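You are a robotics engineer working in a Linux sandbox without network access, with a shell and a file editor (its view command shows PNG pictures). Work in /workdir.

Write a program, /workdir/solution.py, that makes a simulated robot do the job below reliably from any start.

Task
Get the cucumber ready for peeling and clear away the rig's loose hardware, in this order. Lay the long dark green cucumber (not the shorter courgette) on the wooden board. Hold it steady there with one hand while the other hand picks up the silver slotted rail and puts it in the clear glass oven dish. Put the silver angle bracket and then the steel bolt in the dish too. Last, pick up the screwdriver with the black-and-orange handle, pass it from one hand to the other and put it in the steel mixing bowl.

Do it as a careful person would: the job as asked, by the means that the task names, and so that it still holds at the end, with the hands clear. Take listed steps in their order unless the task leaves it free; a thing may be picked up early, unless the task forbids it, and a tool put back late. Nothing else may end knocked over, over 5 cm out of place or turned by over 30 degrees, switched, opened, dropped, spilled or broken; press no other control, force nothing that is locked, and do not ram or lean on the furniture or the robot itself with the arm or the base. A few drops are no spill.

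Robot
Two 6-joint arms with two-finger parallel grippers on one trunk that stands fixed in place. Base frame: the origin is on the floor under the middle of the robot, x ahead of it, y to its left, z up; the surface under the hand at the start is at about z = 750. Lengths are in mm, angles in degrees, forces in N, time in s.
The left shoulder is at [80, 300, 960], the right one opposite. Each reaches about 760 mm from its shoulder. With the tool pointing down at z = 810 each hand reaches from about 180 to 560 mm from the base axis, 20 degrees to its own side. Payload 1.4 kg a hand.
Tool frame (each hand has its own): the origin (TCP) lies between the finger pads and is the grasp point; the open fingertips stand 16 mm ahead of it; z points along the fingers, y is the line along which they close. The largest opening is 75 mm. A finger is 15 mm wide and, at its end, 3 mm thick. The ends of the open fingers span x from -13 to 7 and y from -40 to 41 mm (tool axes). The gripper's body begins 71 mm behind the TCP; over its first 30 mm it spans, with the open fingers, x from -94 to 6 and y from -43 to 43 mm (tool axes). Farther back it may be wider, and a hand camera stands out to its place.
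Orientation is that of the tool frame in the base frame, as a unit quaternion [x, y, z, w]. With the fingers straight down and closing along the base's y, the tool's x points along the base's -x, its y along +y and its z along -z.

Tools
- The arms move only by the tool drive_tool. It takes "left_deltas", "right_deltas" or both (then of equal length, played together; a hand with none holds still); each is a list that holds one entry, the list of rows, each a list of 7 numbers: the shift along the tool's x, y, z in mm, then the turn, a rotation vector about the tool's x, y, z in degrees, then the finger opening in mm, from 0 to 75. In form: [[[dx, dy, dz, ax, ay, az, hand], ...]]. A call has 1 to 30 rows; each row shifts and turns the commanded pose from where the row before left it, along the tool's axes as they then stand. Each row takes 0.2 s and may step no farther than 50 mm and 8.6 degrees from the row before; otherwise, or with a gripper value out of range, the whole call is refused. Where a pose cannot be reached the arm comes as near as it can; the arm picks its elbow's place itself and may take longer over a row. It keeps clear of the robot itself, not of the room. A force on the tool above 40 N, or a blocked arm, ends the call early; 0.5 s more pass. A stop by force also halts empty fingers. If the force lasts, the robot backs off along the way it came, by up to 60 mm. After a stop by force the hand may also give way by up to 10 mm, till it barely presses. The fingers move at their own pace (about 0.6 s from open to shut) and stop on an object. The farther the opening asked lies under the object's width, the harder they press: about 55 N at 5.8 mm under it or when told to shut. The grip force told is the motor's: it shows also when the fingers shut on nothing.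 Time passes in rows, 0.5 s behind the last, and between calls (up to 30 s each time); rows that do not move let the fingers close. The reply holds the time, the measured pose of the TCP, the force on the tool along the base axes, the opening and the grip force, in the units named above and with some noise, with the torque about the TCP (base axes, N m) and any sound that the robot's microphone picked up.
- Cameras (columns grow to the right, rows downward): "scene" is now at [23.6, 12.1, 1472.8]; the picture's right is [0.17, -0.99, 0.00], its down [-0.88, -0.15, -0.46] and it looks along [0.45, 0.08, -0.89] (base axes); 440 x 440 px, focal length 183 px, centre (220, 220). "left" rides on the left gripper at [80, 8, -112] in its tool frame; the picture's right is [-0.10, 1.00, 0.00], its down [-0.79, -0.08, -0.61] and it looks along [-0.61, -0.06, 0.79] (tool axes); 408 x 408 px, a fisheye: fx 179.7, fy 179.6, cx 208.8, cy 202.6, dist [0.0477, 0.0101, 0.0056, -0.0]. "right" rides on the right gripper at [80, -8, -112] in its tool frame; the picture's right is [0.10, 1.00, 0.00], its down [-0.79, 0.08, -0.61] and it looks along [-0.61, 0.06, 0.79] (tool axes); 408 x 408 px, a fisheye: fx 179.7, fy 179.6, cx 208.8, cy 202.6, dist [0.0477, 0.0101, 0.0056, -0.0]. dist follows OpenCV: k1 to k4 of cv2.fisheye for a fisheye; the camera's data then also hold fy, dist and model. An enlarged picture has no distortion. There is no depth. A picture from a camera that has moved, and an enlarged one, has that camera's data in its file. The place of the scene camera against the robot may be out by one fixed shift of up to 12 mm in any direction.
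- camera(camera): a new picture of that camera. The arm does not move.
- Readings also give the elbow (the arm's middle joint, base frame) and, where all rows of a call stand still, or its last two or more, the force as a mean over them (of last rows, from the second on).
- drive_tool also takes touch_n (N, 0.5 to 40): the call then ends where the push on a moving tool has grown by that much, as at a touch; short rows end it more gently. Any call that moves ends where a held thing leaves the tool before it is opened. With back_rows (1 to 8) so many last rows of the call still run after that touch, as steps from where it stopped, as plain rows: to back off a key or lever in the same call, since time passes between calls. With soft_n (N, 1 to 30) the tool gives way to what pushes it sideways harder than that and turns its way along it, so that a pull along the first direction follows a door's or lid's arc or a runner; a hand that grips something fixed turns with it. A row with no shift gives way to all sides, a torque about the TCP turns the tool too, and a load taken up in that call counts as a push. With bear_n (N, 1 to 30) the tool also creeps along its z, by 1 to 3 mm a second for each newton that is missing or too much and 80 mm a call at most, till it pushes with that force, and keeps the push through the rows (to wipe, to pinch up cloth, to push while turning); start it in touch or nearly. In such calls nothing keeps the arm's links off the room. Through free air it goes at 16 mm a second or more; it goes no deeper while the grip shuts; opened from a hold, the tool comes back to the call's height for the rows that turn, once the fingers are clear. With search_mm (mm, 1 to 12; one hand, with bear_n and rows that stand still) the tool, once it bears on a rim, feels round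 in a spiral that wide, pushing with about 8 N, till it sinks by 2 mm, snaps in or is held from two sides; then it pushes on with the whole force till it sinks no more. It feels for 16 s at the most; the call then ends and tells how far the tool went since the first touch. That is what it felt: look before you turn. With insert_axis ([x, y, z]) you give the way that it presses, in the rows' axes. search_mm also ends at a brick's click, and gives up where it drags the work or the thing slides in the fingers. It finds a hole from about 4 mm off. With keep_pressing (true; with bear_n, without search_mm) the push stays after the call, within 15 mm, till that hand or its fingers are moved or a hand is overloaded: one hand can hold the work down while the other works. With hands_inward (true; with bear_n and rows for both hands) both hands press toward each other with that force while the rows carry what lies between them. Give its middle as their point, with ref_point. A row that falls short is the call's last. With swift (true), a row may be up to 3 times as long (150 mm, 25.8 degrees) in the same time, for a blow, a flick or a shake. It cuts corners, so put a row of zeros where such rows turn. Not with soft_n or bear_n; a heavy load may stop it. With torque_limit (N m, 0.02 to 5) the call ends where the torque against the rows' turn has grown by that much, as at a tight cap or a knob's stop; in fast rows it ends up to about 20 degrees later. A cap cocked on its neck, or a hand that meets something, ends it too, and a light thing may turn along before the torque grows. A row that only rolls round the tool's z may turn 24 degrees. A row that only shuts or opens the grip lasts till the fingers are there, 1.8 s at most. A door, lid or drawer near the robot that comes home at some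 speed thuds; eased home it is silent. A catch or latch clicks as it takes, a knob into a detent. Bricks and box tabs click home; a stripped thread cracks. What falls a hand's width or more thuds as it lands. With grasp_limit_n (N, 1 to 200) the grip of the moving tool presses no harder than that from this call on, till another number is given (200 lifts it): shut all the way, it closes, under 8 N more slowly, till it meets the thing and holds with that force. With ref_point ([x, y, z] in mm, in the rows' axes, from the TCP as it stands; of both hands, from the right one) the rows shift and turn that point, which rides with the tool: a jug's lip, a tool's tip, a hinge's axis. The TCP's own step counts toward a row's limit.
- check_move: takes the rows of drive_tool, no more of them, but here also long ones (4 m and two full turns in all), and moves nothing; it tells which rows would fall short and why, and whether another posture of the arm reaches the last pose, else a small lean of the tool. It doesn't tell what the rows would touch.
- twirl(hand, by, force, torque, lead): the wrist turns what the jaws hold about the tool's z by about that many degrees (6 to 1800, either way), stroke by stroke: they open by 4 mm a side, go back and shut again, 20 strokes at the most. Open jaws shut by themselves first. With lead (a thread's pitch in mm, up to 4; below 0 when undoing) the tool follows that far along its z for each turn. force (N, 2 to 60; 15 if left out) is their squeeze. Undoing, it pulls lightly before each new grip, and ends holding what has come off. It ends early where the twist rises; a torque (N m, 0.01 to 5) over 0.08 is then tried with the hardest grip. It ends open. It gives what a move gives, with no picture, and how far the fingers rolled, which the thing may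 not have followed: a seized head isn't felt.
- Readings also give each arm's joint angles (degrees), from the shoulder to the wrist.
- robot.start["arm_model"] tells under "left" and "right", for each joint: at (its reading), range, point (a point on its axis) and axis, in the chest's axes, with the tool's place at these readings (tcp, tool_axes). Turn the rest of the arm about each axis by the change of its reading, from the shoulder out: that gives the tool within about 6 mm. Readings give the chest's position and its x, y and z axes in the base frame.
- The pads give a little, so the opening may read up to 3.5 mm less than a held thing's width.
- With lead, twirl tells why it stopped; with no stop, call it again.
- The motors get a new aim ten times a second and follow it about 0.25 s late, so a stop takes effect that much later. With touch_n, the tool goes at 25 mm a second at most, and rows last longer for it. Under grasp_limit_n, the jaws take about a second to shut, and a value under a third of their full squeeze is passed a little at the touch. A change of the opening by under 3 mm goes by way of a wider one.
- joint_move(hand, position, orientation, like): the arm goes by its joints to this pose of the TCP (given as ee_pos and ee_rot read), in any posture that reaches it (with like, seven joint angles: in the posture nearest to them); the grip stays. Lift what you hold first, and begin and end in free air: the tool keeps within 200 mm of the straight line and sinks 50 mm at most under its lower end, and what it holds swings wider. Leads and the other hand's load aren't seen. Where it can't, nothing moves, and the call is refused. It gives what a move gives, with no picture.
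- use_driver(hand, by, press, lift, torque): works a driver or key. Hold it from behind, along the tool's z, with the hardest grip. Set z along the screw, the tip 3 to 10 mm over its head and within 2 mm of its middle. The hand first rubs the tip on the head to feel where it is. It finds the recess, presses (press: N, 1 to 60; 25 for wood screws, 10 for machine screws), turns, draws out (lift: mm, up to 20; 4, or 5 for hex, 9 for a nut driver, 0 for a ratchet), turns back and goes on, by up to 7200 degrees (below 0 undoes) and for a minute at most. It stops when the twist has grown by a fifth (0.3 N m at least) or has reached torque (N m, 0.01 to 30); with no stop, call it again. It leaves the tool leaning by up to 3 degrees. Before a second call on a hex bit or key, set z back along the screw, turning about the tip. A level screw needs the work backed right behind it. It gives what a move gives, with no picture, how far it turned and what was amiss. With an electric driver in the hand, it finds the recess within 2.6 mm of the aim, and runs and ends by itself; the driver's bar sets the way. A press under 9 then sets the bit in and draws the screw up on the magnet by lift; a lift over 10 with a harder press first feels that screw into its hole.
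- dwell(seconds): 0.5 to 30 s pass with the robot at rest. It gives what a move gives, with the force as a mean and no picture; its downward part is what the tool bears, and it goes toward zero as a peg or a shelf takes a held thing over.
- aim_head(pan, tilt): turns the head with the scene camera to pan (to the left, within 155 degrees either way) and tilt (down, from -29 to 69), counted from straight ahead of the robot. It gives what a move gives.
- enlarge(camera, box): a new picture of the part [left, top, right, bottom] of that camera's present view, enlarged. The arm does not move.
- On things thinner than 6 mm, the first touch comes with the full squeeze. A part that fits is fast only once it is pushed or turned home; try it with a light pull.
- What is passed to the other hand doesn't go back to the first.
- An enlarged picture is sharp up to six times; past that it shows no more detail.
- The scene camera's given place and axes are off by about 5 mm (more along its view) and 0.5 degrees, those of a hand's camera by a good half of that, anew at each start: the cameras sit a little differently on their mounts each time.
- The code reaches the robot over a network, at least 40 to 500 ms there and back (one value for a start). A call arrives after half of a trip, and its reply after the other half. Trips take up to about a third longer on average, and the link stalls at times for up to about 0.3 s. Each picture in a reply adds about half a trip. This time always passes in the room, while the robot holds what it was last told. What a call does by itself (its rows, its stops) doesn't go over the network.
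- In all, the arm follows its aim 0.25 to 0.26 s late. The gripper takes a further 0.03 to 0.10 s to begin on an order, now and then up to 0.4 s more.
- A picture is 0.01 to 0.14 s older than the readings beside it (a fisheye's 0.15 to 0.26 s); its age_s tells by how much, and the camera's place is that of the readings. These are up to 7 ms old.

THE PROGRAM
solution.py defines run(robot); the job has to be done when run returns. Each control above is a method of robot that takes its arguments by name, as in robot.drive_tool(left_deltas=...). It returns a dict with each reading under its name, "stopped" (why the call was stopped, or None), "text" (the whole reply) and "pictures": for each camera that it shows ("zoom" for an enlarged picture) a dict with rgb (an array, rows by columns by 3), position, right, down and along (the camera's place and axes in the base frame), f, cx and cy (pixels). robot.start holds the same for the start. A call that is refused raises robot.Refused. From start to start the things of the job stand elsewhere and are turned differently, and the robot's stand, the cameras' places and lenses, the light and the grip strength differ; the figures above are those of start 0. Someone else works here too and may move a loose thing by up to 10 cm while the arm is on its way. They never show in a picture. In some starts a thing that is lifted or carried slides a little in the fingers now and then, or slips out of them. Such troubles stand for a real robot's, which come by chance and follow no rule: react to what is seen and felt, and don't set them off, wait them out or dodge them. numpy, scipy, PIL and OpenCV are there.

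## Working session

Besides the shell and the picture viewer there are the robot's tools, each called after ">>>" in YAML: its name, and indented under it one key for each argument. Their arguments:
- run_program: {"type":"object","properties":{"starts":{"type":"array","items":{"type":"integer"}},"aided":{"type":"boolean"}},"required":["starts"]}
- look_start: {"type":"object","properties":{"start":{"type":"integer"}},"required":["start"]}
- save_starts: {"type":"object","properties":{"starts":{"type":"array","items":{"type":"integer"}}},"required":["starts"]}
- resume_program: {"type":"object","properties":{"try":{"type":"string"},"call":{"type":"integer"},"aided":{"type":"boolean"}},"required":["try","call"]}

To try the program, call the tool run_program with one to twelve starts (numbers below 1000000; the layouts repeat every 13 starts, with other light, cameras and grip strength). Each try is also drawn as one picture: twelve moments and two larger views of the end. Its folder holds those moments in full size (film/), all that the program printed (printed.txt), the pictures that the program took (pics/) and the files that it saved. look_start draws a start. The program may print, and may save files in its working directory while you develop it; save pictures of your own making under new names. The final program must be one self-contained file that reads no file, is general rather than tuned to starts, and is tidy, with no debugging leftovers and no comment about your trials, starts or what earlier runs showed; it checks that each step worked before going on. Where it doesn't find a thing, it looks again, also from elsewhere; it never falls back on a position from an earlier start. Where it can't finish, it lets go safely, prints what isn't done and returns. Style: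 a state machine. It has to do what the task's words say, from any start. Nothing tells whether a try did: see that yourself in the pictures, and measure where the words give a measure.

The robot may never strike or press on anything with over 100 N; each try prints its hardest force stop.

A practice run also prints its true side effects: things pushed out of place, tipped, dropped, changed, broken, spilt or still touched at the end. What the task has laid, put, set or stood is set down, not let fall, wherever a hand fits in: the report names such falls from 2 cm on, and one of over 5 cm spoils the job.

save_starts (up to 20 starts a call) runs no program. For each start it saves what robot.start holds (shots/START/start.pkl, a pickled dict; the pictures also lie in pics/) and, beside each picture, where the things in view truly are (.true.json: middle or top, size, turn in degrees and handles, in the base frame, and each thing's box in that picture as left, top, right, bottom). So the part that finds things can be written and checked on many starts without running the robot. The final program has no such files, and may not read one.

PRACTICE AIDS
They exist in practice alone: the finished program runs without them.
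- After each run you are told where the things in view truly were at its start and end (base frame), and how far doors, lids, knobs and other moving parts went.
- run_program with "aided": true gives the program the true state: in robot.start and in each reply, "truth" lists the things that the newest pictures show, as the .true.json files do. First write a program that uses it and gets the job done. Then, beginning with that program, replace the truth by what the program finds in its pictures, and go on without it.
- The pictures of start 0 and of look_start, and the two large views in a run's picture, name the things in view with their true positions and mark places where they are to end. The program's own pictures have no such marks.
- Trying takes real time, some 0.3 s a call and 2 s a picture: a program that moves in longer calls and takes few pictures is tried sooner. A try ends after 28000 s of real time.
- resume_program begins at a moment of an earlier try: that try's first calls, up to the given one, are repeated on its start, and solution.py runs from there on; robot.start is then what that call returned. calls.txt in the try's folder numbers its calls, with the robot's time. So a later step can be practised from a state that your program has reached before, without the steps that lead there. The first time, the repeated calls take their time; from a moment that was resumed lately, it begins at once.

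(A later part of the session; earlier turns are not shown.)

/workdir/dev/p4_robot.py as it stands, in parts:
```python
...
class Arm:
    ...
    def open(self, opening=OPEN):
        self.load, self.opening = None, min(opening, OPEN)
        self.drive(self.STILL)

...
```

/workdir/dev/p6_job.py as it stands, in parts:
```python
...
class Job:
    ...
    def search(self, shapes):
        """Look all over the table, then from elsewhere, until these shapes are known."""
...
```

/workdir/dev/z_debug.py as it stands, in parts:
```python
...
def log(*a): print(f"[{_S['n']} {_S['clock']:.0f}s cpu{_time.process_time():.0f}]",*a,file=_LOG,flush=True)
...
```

```bash
cd /workdir
cat > dev/A.py <<'E'
import sys,re,glob
for d in sorted(glob.glob(f'runs/{sys.argv[1]}*'),key=lambda d:int(d.split('start')[1])):
    out=[];cur='';held=[]
    for l in open(d+'/log.txt'):
        n=l.split()[0][1:] if l.startswith('[') else '';t=re.sub(r'\s+',' ',l.split(']',1)[-1]).strip().replace('. ',' ').replace('.]',']').replace('[ ','[')
        if t.startswith('=='): cur=t.split()[2][:4]
        if 'TRUTH moved' in t or 'TROUBLE' in t or 'STOP' in t or 'TEXT' in t or not n: out.append(f'{n}:{t[:110]}')
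        m=re.search(r'(held|descend True.*|slide \[.*?\]) err \[(.*?)\] yaw (\S+) tilt (\d+)/(\d+)',t)
        if m:
            e=[abs(float(x)) for x in m[2].split()];k=m[1].split()[0]
            if max(e[1:])>5 or e[0]>(12 if cur in('cucu','rail') and k=='descend' else 7) or abs(float(m[3]))>7 or k=='slide' and max(abs(float(x)) for x in m[1][7:-1].split())>3: out.append(f'{n}:{cur} {m[1] if k=="slide" else k} [{m[2]}] yaw{m[3]} tilt{m[4]}/{m[5]}')
        if re.search(r'feel .* left (?!0\.0)',t): out.append(f'{n}:{cur} {t[:50]}')
        if re.search(r'notice (rail|bracket|bolt|screwdriver|cucumber|dish|bowl|board) NONE',t): out.append(f'{n}:{t[7:11]}NONE')
    print(d[5:],' | '.join(out)[:int(sys.argv[2]) if len(sys.argv)>2 else 900])
E
python dev/A.py 010; for s in 1 2 3 4 5; do grep "notice bolt" runs/010_start$s/log.txt | tail -1 | cut -c1-130; done
```

```text
010_start1 284:scre held [3 -7 5] yaw2 tilt144/52
010_start2 13:cucuNONE | 32:cucu descend [14 -1 0] yaw-180 tilt0/0 | 36:cucu held [16 1 5] yaw-180 tilt9/2 | 69:rail descend [21 -0 0] yaw-180 tilt0/0 | 166:bolt descend [6 -1 -0] yaw-179 tilt0/0 | 171:bolt held [9 0 -2] yaw-179 tilt18/18 | 229:scre held [7 6 3] yaw8 tilt74/57
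010_start3 160:TRUTH moved bolt [422.0, -170.0, 759.0] -> [371.0, -168.0, 759.0] -58.0 0 | 240:scre slide [-0.6 0 -4.2 0 1.5 0 ] [-0 -1 2] yaw-0 tilt55/59 | 260:scre held [4 -13 7] yaw2 tilt138/52
010_start4 29:cucu descend [19 0 0] yaw180 tilt0/0 | 33:cucu held [16 -0 14] yaw-178 tilt21/3 | 66:rail descend [21 1 0] yaw180 tilt0/0 | 237:scre held [9 2 10] yaw-3 tilt144/45 | 246:scre left feel [699 137 835] left 54.6 err [1.4 -1.1 54 | 247:!! TROUBLE something is in the way of the screwdriver | 249:scre held [9 3 10] yaw-3 tilt144/46
010_start5 67:rail descend [-16 0 0] yaw1 tilt0/0 | 165:TRUTH moved bolt [422.0, -216.0, 759.0] -> [339.0, -267.0, 759.0] -23.0 0 | 261:scre held [5 4 7] yaw-0 tilt128/45
010_start6 13:cucuNONE | 13:cucuNONE | 184:TRUTH moved cross screwdriver [406.0, -280.0, 765.0] -> [348.0, -250.0, 765.0] 167.0 0 | 214:scre slide [1.1 0 -4.7 0 4 0 ] [0 -3 3] yaw2 tilt58/60 | 235:scre held [1 -5 9] yaw1 tilt131/44
[240 354s cpu30]   notice bolt True [ 675. -292.  756.] 74 v1.00 m0.79 err [-0.  1. -0.] yaw 1 tilt 0/0
[187 294s cpu28]   notice bolt True [ 662. -248.  756.] 3 v0.69 m0.79 err [ 5. -2.  2.] yaw -174 tilt 60/0
[213 266s cpu29]   notice bolt True [ 670. -246.  756.] -10 v0.27 m0.85 err [-3.  4. -0.] yaw -10 tilt 0/0
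[194 277s cpu29]   notice bolt True [ 659. -235.  756.] -1 v0.73 m0.88 err [13. -1. -0.] yaw -179 tilt 0/0
[215 309s cpu30]   notice bolt True [ 625. -421.  756.] -5 v0.18 m0.91 err [ 1.  1. -2.] yaw -0 tilt 12/0
```

```bash
cd /workdir && ls dev && wc -l dev/p*.py
```

```text
A.py
L
S.py
a1.py
a10.py
a2.py
a3.py
a4.py
a5.py
a6.py
a7.py
a8.py
a9.py
b1.py
base.py
base2.py
build.sh
c1.py
c2.py
c3.py
c4.py
c5.py
c6.py
c7.py
c8.py
ed.py
fake.py
geo.py
grid.py
kin.py
lib.py
mont.py
p1_geometry.py
p2_shapes.py
p3_vision.py
p4_robot.py
p5_planning.py
p6_job.py
x1.py
x2.py
x3.py
x4.py
z_debug.py
  353 dev/p1_geometry.py
  201 dev/p2_shapes.py
  269 dev/p3_vision.py
  228 dev/p4_robot.py
  207 dev/p5_planning.py
  493 dev/p6_job.py
 1751 total
```

```bash
cd /workdir && cat dev/p1*.py dev/p2*.py
```

```text
import collections
import contextlib
import enum
import functools
import itertools

import cv2
import numpy as np
from scipy.spatial.transform import Rotation

TABLE = 750.0           # height of the table top
PITCH = 100.0           # spacing of the lines ruled on the table
UP = np.array([0.0, 0.0, 1.0])
FINGERS_DOWN = np.diag([-1.0, 1.0, -1.0])
OPEN = 75.0


# ---------------------------------------------------------------- geometry

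def rotation(vector):
    """Rotation matrix of a rotation vector in radians."""
    return cv2.Rodrigues(np.asarray(vector, float))[0]


def turn(axis, degrees):
    return rotation(np.radians(degrees) * np.asarray(axis, float))


def rotvec(matrix):
    return Rotation.from_matrix(matrix).as_rotvec()


def unit(vector):
    return np.asarray(vector, float) / (np.linalg.norm(vector) + 1e-12)


def heading(degrees):
    return np.array([np.cos(np.radians(degrees)), np.sin(np.radians(degrees)), 0.0])


def bearing(vector):
    return float(np.degrees(np.arctan2(vector[1], vector[0])))


def dot(first, second):
    return (first * second).sum(-1)


def spun(vectors, axis, angles):
    """Vectors turned about an axis by angles in radians."""
    angles = np.asarray(angles)[..., None]
    along = dot(vectors, axis)[..., None] * axis
    return along + (vectors - along) * np.cos(angles) + np.cross(axis, vectors) * np.sin(angles)


def angle_about(axis, first, second):
    """Radians by which first must turn about the axis to lie over second."""
    return np.arctan2(np.cross(first, second) @ axis, dot(first, second) - (first @ axis) * (second @ axis))


class Pose:
    """A place p and axes R (as columns), or a whole stack of them."""

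    def __init__(self, p=(0, 0, 0), R=None):
        self.p = np.array(p, float)
        self.R = np.eye(3) if R is None else np.array(R, float)

    def __matmul__(self, other):
        return Pose(self.p + (self.R @ other.p[..., None])[..., 0], self.R @ other.R)

    def __getitem__(self, index):
        return Pose(self.p[index], np.broadcast_to(self.R, self.p.shape + (3,))[index])

    def inverse(self):
        return Pose(-self.R.T @ self.p, self.R.T)

    def to_world(self, points):
        return np.asarray(points, float) @ self.R.T + self.p

    def to_local(self, points):
        return (np.asarray(points, float) - self.p) @ self.R

    def shifted(self, vector):
        return Pose(self.p + vector, self.R)

    def raised(self, height):
        return self.shifted(height * UP)

    def backed(self, distance):
        """This tool pose, drawn back along its fingers."""
        return self.shifted(-distance * self.R[..., 2])

    def nudged(self, step):
        """This pose after a shift and a turn about its own origin, both in base axes."""
        return Pose(self.p + step[:3], rotation(step[3:]) @ self.R)

    def step_to(self, other):
        return np.r_[other.p - self.p, rotvec(other.R @ self.R.T)]


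def attitudes(yaws, pitches, rolls):
    """The rotation matrices for all combinations of these angles."""
    return Rotation.from_euler("ZYX", list(itertools.product(yaws, pitches, rolls)), degrees=True).as_matrix()


def upright(x, y, z, yaw):
    return Pose([x, y, z], turn(UP, yaw))


def pointing(p, yaw=0.0, lean=0.0, toward=0.0):
    """Tool pose with the fingers down, turned by yaw, then leaning toward a bearing."""
    return Pose(p, turn(heading(toward - 90), lean) @ turn(UP, yaw) @ FINGERS_DOWN)


# ---------------------------------------------------------------- cameras

class View:
    """One picture with its lens, and the pose it was truly taken from."""

    def __init__(self, picture):
        self.rgb = picture["rgb"].astype(np.float32)
        u, _, v = np.linalg.svd(np.array([picture[k] for k in ("right", "down", "along")], float).T)
        self.pose = Pose(picture["position"], u @ v)
        self.focal = np.array([picture["f"], picture.get("fy", picture["f"])], float)
        self.centre = np.array([picture["cx"], picture["cy"]], float) - 0.5
        self.fisheye = picture["dist"] if picture.get("model") == "fisheye" else None
        self.size = self.rgb.shape[0]
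        self.hidden = np.zeros(self.rgb.shape[:2], np.uint8)
        if self.fisheye is not None:
            rows, columns = np.indices(self.hidden.shape)
            self.hidden[np.hypot(columns - self.centre[0], rows - self.centre[1]) > 0.5 * self.size] = 1

    def project(self, points):
        local = self.pose.to_local(points)
        if self.fisheye is None:
            return self.centre + self.focal * local[..., :2] / np.maximum(local[..., 2:], 1.0)
        radius = np.hypot(local[..., 0], local[..., 1]) + 1e-9
        angle = np.arctan2(radius, local[..., 2])
        bent = angle * np.polyval([*self.fisheye[::-1], 1.0], angle ** 2)
        return self.centre + self.focal * local[..., :2] * (bent / radius)[..., None]

    def rays(self, pixels):
        """Directions in the base frame through these pixels."""
        flat = (np.asarray(pixels, float) - self.centre) / self.focal
        if self.fisheye is None:
            return np.concatenate([flat, np.ones_like(flat[..., :1])], -1) @ self.pose.R.T
        bent = np.linalg.norm(flat, axis=-1, keepdims=True) + 1e-9
        angle = bent
        for _ in range(6):
            angle = bent / np.polyval([*self.fisheye[::-1], 1.0], angle ** 2)
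        return np.concatenate([flat / bent * np.sin(angle), np.cos(angle)], -1) @ self.pose.R.T

    def on_level(self, pixels, height):
        rays = self.rays(pixels)
        return self.pose.p + rays * (height - self.pose.p[2]) / np.minimum(rays[..., 2:], -1e-3)

    def hide(self, clouds):
        """Mark what lies behind these convex clouds of points as out of sight."""
        for cloud in clouds:
            cloud = cloud[self.pose.to_local(cloud)[:, 2] > 10]
            if len(cloud) > 2:
                outline = cv2.convexHull(self.project(cloud).clip(-3000, 3000).astype(np.int32))
                cv2.fillConvexPoly(self.hidden, outline, 1)
                cv2.polylines(self.hidden, [outline], True, 1, 5)

    def sample(self, points):
        """The colours where a grid of points shows, and which of them are in sight."""
        pixels = self.project(points).astype(np.float32)
        columns, rows = np.ascontiguousarray(pixels[..., 0]), np.ascontiguousarray(pixels[..., 1])
        inside = (pixels.min(-1) > 1) & (pixels.max(-1) < self.size - 2)
        inside &= cv2.remap(self.hidden, columns, rows, cv2.INTER_NEAREST) == 0
        return cv2.remap(self.rgb, columns, rows, cv2.INTER_LINEAR), inside


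def table_points(centre, half, step):
    """A grid of points on the table, to half (one number, or x and y) around the centre."""
    x, y = np.meshgrid(*[c + np.arange(-h, h + step / 2, step)
                         for c, h in zip(centre[:2], np.broadcast_to(half, 2))], indexing="ij")
    return np.stack([x, y, np.full_like(x, TABLE)], -1)


def chroma(rgb):
    """Redness (log R/G) and yellowness (log G/B): colour apart from brightness."""
    logs = np.log(rgb + 4.0)
    return logs[..., 0] - logs[..., 1], logs[..., 1] - logs[..., 2]


def table_colour(rgb):
    """The table's colour among these pixels (the yellowest thing there is), or None."""
    red, yellow = chroma(rgb)
    warm = (red > 0.15) & (red < 0.6) & (yellow > 0.55)
    if warm.sum() < 500:
        return None
    return np.median(rgb[warm & (yellow > np.percentile(yellow[warm], 85) - 0.15)], 0)


# ---------------------------------------------------------------- the table's grid as a gauge

def grid_marks(view, centre, half, step=1.5):
    """Points on the table's lines: rays in camera axes, the base axis each line fixes, weights."""
    points = table_points(centre, half, step)
    image, usable = view.sample(points)
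    away = points - view.pose.p
    usable &= (away ** 2).sum(-1) / abs(away[0, 0, 2]) / view.focal[0] < 4.5
    smooth = cv2.GaussianBlur(image, (0, 0), 1.5)
    colour = table_colour(smooth[usable])
    if colour is None:
        return np.zeros((0, 3)), np.zeros(0, int), np.zeros(0)
    red, yellow = np.subtract(chroma(smooth), np.reshape(chroma(colour), (2, 1, 1)))
    table = usable & (abs(red - 0.02) < 0.11) & (yellow > -0.22)
    table = cv2.erode(table.astype(np.uint8), np.ones((5, 5))).astype(np.float32)
    light = np.log(image[..., 1] + 0.5 * image[..., 0] + 4)
    found = []
    for axis in (0, 1):
        shade, mask, places = [np.ascontiguousarray(a if axis else a.swapaxes(0, 1))
                               for a in (light, table, points)]
        shade = cv2.GaussianBlur(shade, (0, 1), 1.0)
        mask = mask * np.roll(mask, 4, 1) * np.roll(mask, -4, 1)
        cover = cv2.blur(mask, (1, 13))
        flanks = [cv2.blur((np.roll(shade, k, 1) - shade) * mask, (1, 13)) / (cover + 1e-6)
                  for k in (4, -4)]
        depth = (flanks[0] + flanks[1]) / 2
        peak = (cover > 0.75) & (np.minimum(*flanks) > 0.018) & (depth < 0.2)
        peak &= depth >= cv2.dilate(depth * (cover > 0.75), np.ones((1, 15)))
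        peak[np.arange(len(peak)) % 4 > 0] = False
        before, at, after = np.roll(depth, 1, 1)[peak], depth[peak], np.roll(depth, -1, 1)[peak]
        marks = places[peak]
        marks[:, axis] += step * np.clip(
            0.5 * (before - after) / np.minimum(before - 2 * at + after, -1e-6), -0.5, 0.5)
        found.append((view.pose.to_local(marks), np.full(len(at), axis), np.minimum(at / 0.06, 1)))
    return [np.concatenate(part) for part in zip(*found)]


def fit_grid(marks, frame, mount, phase, spread, step=np.zeros(6),
             scales=(20, 14, 9, 6, 4, 2.5, 1.5, 1.5)):
    """The step of a frame that carries a camera (at mount) which puts the marks on the grid.

    Returns the step, its covariance, and which marks agree with it."""
    rays, axis, weight = marks
    index = np.arange(len(axis))
    prior = np.linalg.inv(spread)
    for scale in np.repeat(scales, 3):
        moved = frame.nudged(step)
        camera = moved @ mount
        way = rays @ camera.R.T
        way = way / -np.minimum(way[:, 2:], -1e-3)
        hits = camera.p + way * (camera.p[2] - TABLE)
        miss = (hits[index, axis] - phase[axis] + PITCH / 2) % PITCH - PITCH / 2
        slope = np.c_[np.eye(2)[axis], way[index, axis]]
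        jacobian = np.c_[slope, np.cross(hits - moved.p, slope)]
        slant = np.linalg.norm(way, axis=1)
        width = scale * slant / 1.2
        trust = weight / (1 + (miss / width) ** 2) ** 2 / width ** 2 / 3
        information = jacobian.T @ (jacobian * trust[:, None]) + prior
        step = step - np.linalg.solve(information, jacobian.T @ (trust * miss) + prior @ step)
    return step, np.linalg.inv(information), abs(miss) < 1.6 * slant


def spread_of(mm, degrees):
    return np.diag(np.r_[np.full(3, mm), np.full(3, np.radians(degrees))] ** 2)


# ---------------------------------------------------------------- arm kinematics

class Kinematics:
    """The six joints of an arm, with room for the errors that its motors' readings hide.

    errors holds six joint offsets, then a shift and a turn of the whole arm about the
    place where its tool stood at the start."""

    JOINTS = [0, 1, 3, 4, 5, 6]

    def __init__(self, model, chest):
        self.home = np.radians(model["at"])[self.JOINTS]
        self.limits = np.radians(model["range"])[self.JOINTS]
        self.points = np.array(model["point"])[self.JOINTS] + chest
        self.axes = np.array([unit(model["axis"][j]) for j in self.JOINTS])
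        u, _, v = np.linalg.svd(np.array(model["tool_axes"]).T)
        self.tool = Pose(np.array(model["tcp"]) + chest, u @ v)
        self.set_errors(np.zeros(12))

    def set_errors(self, errors):
        self.errors = errors
        spin = rotation(errors[9:])
        bent = self.chain(self.home + errors[:6])[0]
        self.stand = Pose(self.tool.p + errors[6:9] - spin @ bent.p, spin)

    def chain(self, joints):
        """Tool pose, joint places and joint axes, as the motors would have them."""
        spin, shift, places, axes = np.eye(3), np.zeros(3), [], []
        for point, axis, angle in zip(self.points, self.axes, joints - self.home):
            places.append(spin @ point + shift)
            axes.append(spin @ axis)
            spin = spin @ rotation(axis * angle)
            shift = places[-1] - spin @ point
        return Pose(shift, spin) @ self.tool, np.array(places), np.array(axes)

    def as_read(self, joints):
        return self.chain(joints)[0]

    def true(self, joints):
        return self.stand @ self.chain(joints + self.errors[:6])[0]

    def refine(self, joints, tool):
        """Sharpen coarsely read joint angles by the finer reading of the tool's pose."""
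        pose, places, axes = self.chain(joints)
        scale = np.repeat([1.0, 300.0], 3)
        jacobian = np.c_[np.cross(axes, pose.p - places), axes] * scale
        return joints + np.linalg.solve(jacobian @ jacobian.T + 400 * np.eye(6),
                                        jacobian @ (pose.step_to(tool) * scale))

    def skeleton(self, joints):
        """The true tool pose, and the corners of the arm from the shoulder to the wrist."""
        tool, (_, shoulder, elbow, wrist, swivel, _), axes = self.chain(joints + self.errors[:6])
        crook = elbow + 60 * unit(spun(wrist - elbow, axes[2], np.radians(-76)))
        return self.stand @ tool, self.stand.to_world([shoulder, elbow, crook, wrist, swivel])

    def solve(self, pose):
        """Joint readings that truly bring the tool to a pose (or a stack of them), elbow up.

        Also returns the degrees left to the nearest joint's end: below 0 the pose is out of reach."""
        base, shoulder, elbow, wrist, swivel, roll = self.points
        yaw_axis, pitch_axis, _, _, swivel_axis, roll_axis = self.axes
        moved = self.stand.inverse() @ pose @ self.tool.inverse()
        hub = roll + roll_axis * ((swivel - roll) @ roll_axis)
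        outward = moved.p + moved.R @ hub - base
        yaw = angle_about(yaw_axis, hub - base, outward)
        fingers = spun(moved.R @ roll_axis, yaw_axis, -yaw)
        side = pitch_axis @ np.cross(swivel_axis, roll_axis)
        swing = np.arcsin(np.clip(fingers @ pitch_axis * np.sign(side), -1, 1)) \
            - np.arctan(pitch_axis @ roll_axis / side)
        pitch = angle_about(pitch_axis, spun(roll_axis, swivel_axis, swing), fingers)
        twist = angle_about(roll_axis, (spun(pitch_axis, yaw_axis, yaw)[..., None, :] @ moved.R)[..., 0, :],
                            spun(pitch_axis, swivel_axis, -swing))
        reach = base + spun(outward, yaw_axis, -yaw) - spun(hub - wrist, pitch_axis, pitch) - shoulder
        upper, fore = elbow - shoulder, wrist - elbow
        cosine = (dot(reach, reach) - upper @ upper - fore @ fore) / 2 / np.sqrt((upper @ upper) * (fore @ fore))
        crook = np.arccos(np.clip(cosine, -1, 1))
        bend = crook - angle_about(pitch_axis, upper, fore)
        lift = angle_about(pitch_axis, upper + spun(fore, pitch_axis, bend), reach)
        joints = self.home - self.errors[:6] + np.stack([yaw, lift, bend, pitch - lift - bend, swing, twist], -1)
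        room = np.minimum(joints - self.limits[:, 0], self.limits[:, 1] - joints).min(-1)
        return joints, np.minimum(np.degrees(room), np.degrees(crook) - 14)

    def sensitivity(self, joints):
        """How the true tool pose changes with each of the errors."""
        errors, before = self.errors, self.true(joints)
        columns = []
        for change in np.eye(12) * 1e-4:
            self.set_errors(errors + change)
            columns.append(before.step_to(self.true(joints)) / 1e-4)
        self.set_errors(errors)
        return np.array(columns).T


# ---------------------------------------------------------------- shapes

CORNERS = np.array(list(itertools.product((-1.0, 1.0), repeat=3)))
BALL = np.array([np.cos(up) * heading(around) + np.sin(up) * UP
                 for up in np.radians([-60, -30, 0, 30, 60]) for around in range(0, 360, 30)] + [UP, -UP])


class Block:
    """A box with edges rounded by a radius; with no width and height it is a capsule."""

    def __init__(self, centre, half, radius=0.0, colour=None, R=None):
        self.pose, self.half, self.radius, self.colour = Pose(centre, R), np.array(half, float), radius, colour
        corners = np.unique(self.pose.to_world(CORNERS * self.half), axis=0)
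        self.cloud = (corners[:, None] + radius * BALL).reshape(-1, 3) if radius else corners
        # Upright faces mirror the table, so only the top of a box surely shows its own colour.
        self.face = self.cloud if radius or R is not None else corners[corners[:, 2] > self.pose.p[2]]

    def distance(self, points):
        out = abs(self.pose.to_local(points)) - self.half
        return np.linalg.norm(np.maximum(out, 0), axis=-1) + np.minimum(out.max(-1), 0) - self.radius

    def skin(self, spacing):
        """Points all over the surface, for tests of clearance."""
        steps = [np.linspace(-h, h, int(np.ceil(2 * h / spacing)) + 1) for h in self.half]
        points = self.pose.to_world(list(itertools.product(*steps)))
        if self.radius:
            points = (points[:, None] + self.radius * BALL[::1 if self.radius > 25 else 5]).reshape(-1, 3)
        return points[self.distance(points) > -0.5]


class Rod:
    """A cut cone around a nearly level line along x; each end is (x, height, radius)."""

    def __init__(self, start, end, colour):
        self.xs, self.heights, self.radii = np.transpose([start, end]).astype(float)
        self.colour = colour
        self.cloud = self.face = np.array([(x, r * np.cos(a), z + r * np.sin(a))
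                                           for x, z, r in (start, end) for a in np.radians(range(0, 360, 30))])

    def distance(self, points):
        x = points[..., 0]
        across = np.hypot(points[..., 1], points[..., 2] - np.interp(x, self.xs, self.heights))
        out = np.stack([abs(x - self.xs.mean()) - np.ptp(self.xs) / 2, across - np.interp(x, self.xs, self.radii)])
        return np.linalg.norm(np.maximum(out, 0), axis=0) + np.minimum(out.max(0), 0)

    def skin(self, spacing):
        rings = self.cloud.reshape(2, -1, 3)
        return np.linspace(*rings, 2 + int(np.ptp(self.xs) / spacing / 2)).reshape(-1, 3)


def rods(stations, colours):
    return [Rod(start, end, colour) for (start, end), colour in zip(itertools.pairwise(stations), colours)]


class Shell:
    """The wall of a round bowl, from its profile of radii and heights."""

    def __init__(self, profile, colour):
        self.profile, self.colour = np.array(profile, float), colour
        rings = [[r * heading(a) + z * UP for a in range(0, 360, 10)] for r, z in self.profile]
        self.cloud, self.face = np.concatenate(rings), np.array(rings[-1])

    def distance(self, points):
        flat = np.stack([np.hypot(points[..., 0], points[..., 1]), points[..., 2]], -1)[..., None, :]
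        start, along = self.profile[:-1], np.diff(self.profile, axis=0)
        part = np.clip(((flat - start) * along).sum(-1) / (along ** 2).sum(-1), 0, 1)
        return np.linalg.norm(flat - start - part[..., None] * along, axis=-1).min(-1) - 1

    def height(self, points):
        return np.interp(np.hypot(points[..., 0], points[..., 1]), *self.profile.T, right=0)


def capsule(start, end, radius):
    along = unit(end - start)
    side = unit(np.cross(along, [0.31, 0.57, 0.76]))
    return Block((start + end) / 2, [np.linalg.norm(end - start) / 2, 0, 0], radius,
                 R=np.c_[along, side, np.cross(along, side)])


class Shape:
    """A thing as it rests: x along its length, z up from what it lies on.

    period is the turn after which it looks the same; balance is its centre of mass."""

    def __init__(self, name, blocks, period=360, balance=(0, 0, 0)):
        self.name, self.blocks, self.period, self.balance = name, blocks, period, np.array(balance, float)
        self.cloud = np.concatenate([block.cloud for block in blocks])
        self.low, self.high = self.cloud.min(0), self.cloud.max(0)
        self.reach = np.linalg.norm(self.cloud[:, :2], axis=1).max()
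        self.rise = max((block.cloud[:, 2].max() for block in blocks if block.colour), default=self.high[2])

    def skin(self):
        return np.concatenate([block.skin(12) for block in self.blocks])


class Thing:
    """A shape at a pose."""

    def __init__(self, shape, pose):
        self.shape, self.pose = shape, pose

    def distance(self, points, far=40.0):
        """How far each point is from the thing; what is farther than far counts as far."""
        local = self.pose.to_local(points)
        near = ((local > self.shape.low - far) & (local < self.shape.high + far)).all(-1)
        result = np.full(near.shape, far, float)
        if near.any():
            result[near] = np.min([block.distance(local[near]) for block in self.shape.blocks], axis=0)
        return np.minimum(result, far)

    def clouds(self):
        return [self.pose.to_world(block.cloud) for block in self.shape.blocks]

    def skin(self):
        return self.pose.to_world(self.shape.skin)


CUCUMBER = Shape("cucumber", rods([(-147, 24, 16), (-132, 24, 22), (50, 24, 23), (110, 24, 18), (142, 24, 6)],
                                  ["green"] * 4), balance=(-7, 0, 24))
RAIL = Shape("rail", [Block((0, 0, 10), (75, 10, 10), 0, "metal")], 180, (0, 0, 10))
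BRACKET = Shape("bracket", [Block((0, 0, 2), (40, 20, 2), 0, "metal"),
                            Block((0, -18, 20), (40, 2, 20), 0, "metal")], balance=(0, -8.5, 11.5))
BOLT = Shape("bolt", [Block((3.5, 0, 6), (25.5, 4, 5), 0, "metal"),
                      Block((-25.5, 0, 8.5), (3.5, 6, 8.5), 0, "metal")], balance=(-8, 0, 7))
SCREWDRIVER = Shape("screwdriver", rods([(-100, 18, 10), (-86, 17, 15), (-50, 15, 15.5), (-24, 12.5, 12),
                                         (1, 11, 11)], ["orange", "dark", "dark", "orange"])
                    + rods([(1, 10.5, 2.5), (85, 4, 2.5), (101, 2.5, 2)], ["metal", None]), balance=(-35, 0, 13.5))
SHAFT = Pose([0, 0, 10.5], turn([0, 1, 0], 4.6))       # the screwdriver's axis: its tip rests on the table
BOARD = Shape("board", [Block((0, 0, 11), (170, 120, 11), 0, "wood")], 180)
BOWL = Shape("bowl", [Shell([(0, 5), (44, 5), (62, 16), (78, 33), (92, 56), (102, 80), (109, 100)], "grey")], 0)
DISH = Shape("dish", [Block((0, 0, 3), (105, 80, 3))]
             + [Block((0, s * 83, 30), (115, 6, 30)) for s in (-1, 1)]
             + [Block((s * 109, 0, 30), (6, 89, 30)) for s in (-1, 1)]
             + [Block((s * 127, 0, 56), (13, 48, 4)) for s in (-1, 1)]
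             + [Block((s * 100, t * 74, 30), (0, 0, 20), 10) for s in (-1, 1) for t in (-1, 1)], 180)
GOURD = Shape("gourd", [Block((0, 0, 50), (88, 0, 0), 50, "plant")], 180)
GAUGE = Shape("gauge", [Block((0, 0, 10), (125, 110, 10), 0, "steel"), Block((0, 0, 120), (110, 55, 120)),
                        Block((0, 0, 320), (0, 0, 70), 25)], 180)
# The robot's own front: the plate that carries the arms, and their feet.
TRUNK = Thing(Shape("trunk", [Block((20, 0, 840), (150, 450, 16))]
                    + [Block((60, y, 900), (0, 0, 40), 50) for y in (-300, 300)]), Pose())

# What things are put on or in: the height of its floor, and how far that reaches from the middle.
FLOORS = {BOARD: (22.0, np.array([170.0, 120.0])), DISH: (6.0, np.array([105.0, 79.0])),
          BOWL: (6.0, np.array([80.0, 80.0]))}


def rounded_rectangle(half_x, half_y, radius, height):
    return np.array([np.array([sx * (half_x - radius), sy * (half_y - radius), height])
                     + radius * heading(90 * k + a)
                     for k, (sx, sy) in enumerate([(1, 1), (-1, 1), (-1, -1), (1, -1)])
                     for a in range(0, 91, 15)])


def dish_outline(margin):
    return np.r_[rounded_rectangle(114 + margin, 88 + margin, 33 + margin, 60),
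                 rounded_rectangle(104 + margin, 78 + margin, 30 + margin, 0)]


DISH_RIM, DISH_EDGE, DISH_HALO = rounded_rectangle(112.5, 86.5, 33, 60), dish_outline(2), dish_outline(9)

# Cuts through a finger, from its tip back: tool z, least x, greatest x, thickness.
FINGER = np.array([(16, -5, 6, 2.5), (8, -12, 7, 4), (0, -19, 7, 6), (-12, -29, 7, 10), (-28, -46, 7, 21),
                   (-42, -63, 7, 28), (-50, -90, 7, 29), (-68, -95, 7, 27)], float)
PALM = Block((-45, 0, -72), (50, 44, 14))
WRIST = [Block((-45, 0, -125), (0, 0, 20), 32), Block((-45, 0, -185), (0, 0, 0), 66),
         Block((82, 0, -116), (0, 8, 0), 15), Block((30, 0, -122), (50, 4, 0), 8)]


def finger_cut(cut, side, opening, across=2):
    z, least, greatest, thick = cut
    return [(x, side * (opening / 2 + y), z) for x in np.linspace(least, greatest, across) for y in (0, thick)]


def jaw_clouds(opening):
    """The fingers and the palm as convex pieces, in the tool frame."""
    return [PALM.cloud] + [np.array(finger_cut(a, side, opening) + finger_cut(b, side, opening))
                           for a, b in zip(FINGER, FINGER[1:]) for side in (-1, 1)]


@functools.lru_cache(maxsize=None)
def hand_skin(opening):
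    """Points all over the hand, in the tool frame."""
    depths = np.r_[16:-30:-4, -34:-70:-8]
    cuts = np.array([depths] + [np.interp(-depths, -FINGER[:, 0], FINGER[:, k]) for k in (1, 2, 3)]).T
    fingers = [point for cut in cuts for side in (-1, 1)
               for point in finger_cut(cut, side, opening, 2 + int((cut[2] - cut[1]) / 20))]
    return np.concatenate([fingers, PALM.skin(22)] + [block.skin(40) for block in WRIST])


@functools.lru_cache(maxsize=None)
def hand_shape(opening):
    """The hand as something to keep clear of, in the tool frame."""
    fingers = [Block(((least + 7) / 2, side * (opening + thick) / 2, (front + z) / 2),
                     ((7 - least) / 2, thick / 2, (front - z) / 2))
               for front, (z, least, _, thick) in zip((16, 0, -12, -28, -42), FINGER[[2, 3, 4, 5, 7]])
               for side in (-1, 1)]
    return Shape("hand", fingers + [PALM] + WRIST)
```

```bash
cd /workdir && cat dev/p3*.py
```

```text
# ---------------------------------------------------------------- finding things

def soft(*margins):
    """From -1 (one of the margins is missed) to 1 (all are met)."""
    return np.clip(np.min(margins, axis=0), -1, 1).astype(np.float32)


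class Map:
    """Pictures from one place, laid out on the table's plane, with evidence for each colour."""

    def __init__(self, views, centre, half, step=1.0, in_the_way=()):
        points = table_points(centre, half, step)
        self.origin, self.step, self.eye = points[0, 0, :2], step, views[0].pose.p
        image = np.zeros(points.shape, np.float32)
        self.seen = np.zeros(points.shape[:2], bool)
        for view in views:
            colours, inside = view.sample(points)
            image[inside] = colours[inside]
            self.seen |= inside
        self.seen = cv2.erode(self.seen.astype(np.uint8), np.ones((5, 5))) > 0
        self.seen = self.cover(in_the_way, 5)
        table = table_colour(np.concatenate([view.rgb[::2, ::2].reshape(-1, 3) for view in views]))
        if table is None:
            table, self.seen = np.ones(3, np.float32), np.zeros_like(self.seen)
        self.evidence = self.weigh(cv2.GaussianBlur(image, (0, 0), 0.8), table)

    def weigh(self, image, table):
        """For each kind of surface, how much each pixel looks like it, judged against the table's colour."""
        red, yellow = np.subtract(chroma(image), np.reshape(chroma(table), (2, 1, 1)))
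        light = image[..., 1] / table[1]
        greenness = 0.45 * yellow - red
        grey = np.minimum((-0.49 - yellow) / 0.07, (0.07 - greenness) / 0.04)
        bare = soft((yellow + 0.2) / 0.06, (0.12 - abs(red)) / 0.04)
        wood = soft((0.14 - abs(yellow + 0.35)) / 0.05, (0.11 - abs(red + 0.05)) / 0.04, (light - 0.5) / 0.1)
        green = soft((greenness - 0.04) / 0.05, (-0.2 - red) / 0.05)
        dark = soft(grey, (0.72 - light) / 0.1)
        backdrop = cv2.morphologyEx(light, cv2.MORPH_CLOSE, np.ones((35, 35)))
        metal = soft(grey, (light - 0.68) / 0.1)
        teal = soft((-0.38 - red) / 0.05, (-0.7 - yellow) / 0.05)
        return {
            "metal": metal, "dark": dark, "grey": soft(grey), "teal": teal, "steel": np.maximum(teal, metal),
            "orange": np.maximum(soft((red - 0.09) / 0.05, (-0.12 - yellow) / 0.06), soft((red - 0.18) / 0.05)),
            "ground": np.maximum(wood, soft((yellow + 0.3) / 0.06, (0.2 - abs(red)) / 0.04)),
            "wood": np.maximum(wood, 0) - np.maximum(bare, 0),
            "green": np.maximum(soft(green, -teal, (1.0 - light) / 0.1), np.minimum(dark, 0)),
            "plant": soft(green, (light - 0.6) / 0.1),
            "line": np.clip((0.86 - light / (np.minimum(backdrop, 1.1) + 0.02)) / 0.15, 0, 1).astype(np.float32)}

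    def pixels(self, points):
        """Column and row at which points above the table show."""
        stretch = (self.eye[2] - TABLE) / np.maximum(self.eye[2] - points[..., 2:], 20)
        return ((self.eye[:2] + (points[..., :2] - self.eye[:2]) * stretch - self.origin) / self.step)[..., ::-1]

    def place(self, pixel, height):
        flat = self.origin + self.step * np.asarray(pixel)[::-1]
        return self.eye[:2] + (flat - self.eye[:2]) * (self.eye[2] - height) / (self.eye[2] - TABLE)

    def cover(self, things, margin=2):
        """Which pixels are in sight and not taken up by these things."""
        taken = np.zeros(self.seen.shape, np.uint8)
        for thing in things:
            for cloud in thing.clouds():
                if thing.shape in FLOORS and cloud[:, 2].max() < TABLE + 30:
                    continue        # a floor hides nothing that lies on it
                corners = np.round(self.pixels(cloud)).astype(np.int32)
                cv2.fillConvexPoly(taken, cv2.convexHull(corners), 1)
        return self.seen & (cv2.dilate(taken, np.ones((2 * margin + 1,) * 2)) == 0)

    def shows(self, colour, point):
        corner = np.round(self.pixels(point)).astype(int) - 3
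        return window((self.evidence[colour] > 0) & self.seen, corner, (7, 7)).mean() > 0.3

    def blobs(self, colour, free, least, most):
        """The outlines of the patches of a colour with an area (mm2) in this range, largest first."""
        mask = ((self.evidence[colour] > 0) & free).astype(np.uint8)
        mask = cv2.morphologyEx(mask, cv2.MORPH_CLOSE, np.ones((3, 3)))
        outlines = cv2.findContours(mask, cv2.RETR_EXTERNAL, cv2.CHAIN_APPROX_SIMPLE)[0]
        return sorted((o for o in outlines if least < cv2.contourArea(o) * self.step ** 2 < most),
                      key=cv2.contourArea, reverse=True)


class Matcher:
    """Scores poses of one shape against one map.

    There is a layer of evidence for each coloured block, and a last one for what surrounds it."""

    def __init__(self, chart, shape, others=()):
        self.chart, self.shape = chart, shape
        self.free = chart.cover(others)
        self.ground = chart.evidence["ground"] * self.free
        self.blocks = [block for block in shape.blocks if block.colour]
        if shape is DISH:
            self.layers = [chart.evidence["line"] * self.free, -0.5 * chart.evidence["line"] * self.free]
        else:
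            self.layers = [chart.evidence[block.colour] * self.free for block in self.blocks]
            self.layers.append(0.7 * np.maximum(self.layers[0], 0))

    def stencil(self, pose, shrink=1):
        """A picture of the shape that holds the number of a layer (from 1) in each pixel, and its corner."""
        def outline(cloud):
            return cv2.convexHull((self.chart.pixels(pose.to_world(cloud)) * 16 / shrink).astype(np.int32))

        if self.shape is DISH:
            patches = [(outline(DISH_HALO), 2), (outline(DISH_EDGE), 0)]
        else:
            eye = pose.to_local(self.chart.eye)
            far_first = sorted(enumerate(self.blocks, 1), key=lambda item: -item[1].distance(eye))
            patches = [(outline(b.cloud), len(self.layers)) for b in self.blocks if b.face is not b.cloud]
            patches += [(outline(block.face), layer) for layer, block in far_first]
        corners = np.concatenate([patch[0][:, 0] for patch in patches]) // 16
        low = corners.min(0) - 10
        picture = np.zeros((corners.max(0) - low + 11)[::-1], np.uint8)
        for polygon, layer in patches:
            cv2.fillConvexPoly(picture, polygon - 16 * low, layer, shift=4)
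        if self.shape is DISH:
            cv2.polylines(picture, [outline(DISH_RIM) - 16 * low], True, 1, 2 if shrink == 1 else 1, shift=4)
        return picture, low

    def score(self, pose):
        picture, low = self.stencil(pose)
        return self.chart.step ** 2 * sum(float(window(layer, low, picture.shape)[picture == k].sum())
                                          for k, layer in enumerate(self.layers, 1))

    def tally(self, pose):
        """Areas for each block: the whole, what is in sight, and what shows its colour.

        Two more rows tell the same of a ring around the shape, for the shape's colour and for bare ground."""
        picture, low = self.stencil(pose)
        ring = cv2.dilate(picture, np.ones((19, 19))) > 0
        ring &= (cv2.dilate(picture, np.ones((7, 7))) == 0) & (self.shape is not DISH)
        parts = [picture == k for k in range(1, len(self.layers))] + [ring, ring]
        free = window(self.free, low, picture.shape)
        return self.chart.step ** 2 * np.array([
            (part.sum(), free[part].sum(), (window(layer, low, picture.shape)[part] > 0).sum())
            for part, layer in zip(parts, self.layers + [self.ground])], float)

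    def sweep(self, centre, radius, turns, shrink):
        """The best pose on a coarse grid around a centre, for each turn: (score, pose)."""
        small = [cv2.blur(layer, (shrink, shrink))[::shrink, ::shrink] for layer in self.layers]
        spacing = shrink * self.chart.step
        pad = (np.broadcast_to(radius, 2) / spacing).astype(int)
        top = centre[2] + self.shape.rise
        spacing *= (self.chart.eye[2] - top) / (self.chart.eye[2] - TABLE)
        found = []
        for yaw in turns:
            picture, low = self.stencil(upright(*centre, yaw), shrink)
            total = sum(cv2.matchTemplate(window(layer, low - pad[::-1], np.add(picture.shape, 2 * pad)),
                                          (picture == k).astype(np.float32), cv2.TM_CCORR)
                        for k, layer in enumerate(small, 1))
            x, y = centre[:2] + spacing * (np.array(np.unravel_index(total.argmax(), total.shape)) - pad)
            found.append((float(total.max()), upright(x, y, centre[2], yaw)))
        return found


def window(array, corner, shape):
    """A part of an array, with zeros where it reaches over the edge."""
    part = np.zeros(shape, array.dtype)
    top, left = max(corner[1], 0), max(corner[0], 0)
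    inner = array[top:max(corner[1] + shape[0], 0), left:max(corner[0] + shape[1], 0)]
    part[top - corner[1]:, left - corner[0]:][:inner.shape[0], :inner.shape[1]] = inner
    return part


def climb(score, start, steps, rounds=4):
    """Pattern search for the values with the highest score; the steps halve from round to round."""
    best, values = score(start), np.array(start, float)
    for scale in 0.5 ** np.arange(rounds):
        for _ in range(12):
            before = best
            for step in scale * np.r_[steps, -steps]:
                trial = score(values + step)
                if trial > best:
                    best, values = trial, values + step
            if best == before:
                break
    return best, values


def polish(matchers, pose):
    """The best upright pose near this one, and its score."""
    def at(values):
        return pose @ upright(values[0], values[1], 0, values[2])

    spin = min(4.0, 250 / matchers[0].shape.reach)
    steps = np.diag([3.0, 3.0, spin])[:3 if matchers[0].shape.period else 2]
    best, values = climb(lambda v: sum(m.score(at(v)) for m in matchers), np.zeros(3), steps)
    return best, at(values)


def judge(matchers, pose):
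    """How much of a shape at this pose is in sight, and how well that looks like it (both 0 to 1)."""
    tallies = np.array([matcher.tally(pose) for matcher in matchers])
    in_sight = (tallies[:, :-2, 1].sum(1) / tallies[:, :-2, 0].sum(1)).max()
    _, shown, coloured = tallies.sum(0).T
    *share, alike, ground = coloured / np.maximum(shown, 1)
    match = np.exp(np.average(np.log(np.maximum(share, 0.1)), weights=np.sqrt(shown[:-2]) + 1e-6))
    adrift = max(0.0, 0.45 - ground) if matchers[0].shape in GRIPS and shown[-1] > 100 else 0.0
    return in_sight, match - max(0.0, alike - 0.3) - adrift


# How each shape is searched for: the colour and area (mm2) of the patches that may hold it, how far
# from a patch's middle to look, the steps in degrees and pixels, how well it must match, and how
# much of it must be in sight where it was not seen before.
Search = collections.namedtuple("Search", "colour least most radius turn shrink match sight")
SEARCH = {
    BOARD: Search("wood", 15000, 150000, 90, 6, 6, 0.7, 0.6),
    BOWL: Search(None, 0, 0, 0, 1, 5, 0.8, 0.6),
    DISH: Search(None, 0, 0, 0, 3, 3, 0.6, 0.6),
    GAUGE: Search("teal", 2500, 150000, 120, 15, 6, 0.7, 0.35),
    GOURD: Search("plant", 4000, 60000, 90, 10, 6, 0.7, 0.35),
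    CUCUMBER: Search("green", 2500, 30000, 90, 6, 4, 0.7, 0.6),
    SCREWDRIVER: Search("orange", 90, 2500, 110, 8, 2, 0.5, 0.8),
    RAIL: Search("metal", 700, 16000, 70, 6, 2, 0.72, 0.75),
    BRACKET: Search("metal", 500, 16000, 50, 10, 2, 0.68, 0.6),
    BOLT: Search("metal", 110, 1800, 30, 10, 1, 0.55, 0.8),
}


def full_length(charts, pose):
    """Whether both ends of a cucumber at this pose show: the courgette is too short for that."""
    return all(any(chart.shows("green", pose.to_world([x, 0, 24])) for chart in charts) for x in (-128, 122))


def locate(matchers, ground, centre, radius, known=None, sight=0.3):
    """The pose of a shape, if enough of it shows within the radius of the centre, else None.

    ground gives the height of what a thing would rest on at a place; known is its last pose,
    near which so much of it in sight is enough."""
    shape = matchers[0].shape
    search = SEARCH[shape]
    turns = np.arange(0, shape.period or 1, search.turn)
    leads = []
    for matcher in matchers:
        chart = matcher.chart
        seeds, span = [centre[:2]], np.minimum(radius, np.array(chart.seen.shape) * chart.step / 2)
        if search.colour:
            span = search.radius
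            seeds = [chart.place(cv2.minAreaRect(blob)[0], TABLE + shape.rise)
                     for blob in chart.blobs(search.colour, matcher.free, search.least, search.most)]
            seeds = [seed for seed in seeds if np.linalg.norm(seed - centre[:2]) < radius + span][:8]
        for seed in seeds:
            found = matcher.sweep(np.r_[seed, ground(seed)], span, turns, search.shrink)
            found.sort(key=lambda lead: -lead[0])
            reverse = [lead for lead in found if lead[1].R[:, 0] @ found[0][1].R[:, 0] < 0]
            leads += [found[0][1]] + [lead[1] for lead in reverse[:shape.period == 360]]
    leads.sort(key=lambda lead: -judge(matchers, lead)[1])
    fits = [polish(matchers, lead) for lead in leads[:5]]
    if known:
        score, pose = polish(matchers, known)
        fits.append((1.03 * score, pose))

    def nearby(pose):
        return known is not None and np.linalg.norm(pose.p - known.p) < 130

    def merit(fit):
        return nearby(fit[1]), fit[0] / sum(matcher.tally(fit[1])[:-2, 0].sum() for matcher in matchers)

    for _, pose in sorted(fits, key=merit, reverse=True):
        in_sight, match = judge(matchers, pose)
        if match < search.match or np.linalg.norm(pose.p[:2] - centre[:2]) > radius:
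            continue
        if nearby(pose):
            if in_sight > sight:
                return pose
        elif in_sight > search.sight and (shape is not CUCUMBER or full_length([m.chart for m in matchers], pose)):
            return pose
    return None
```

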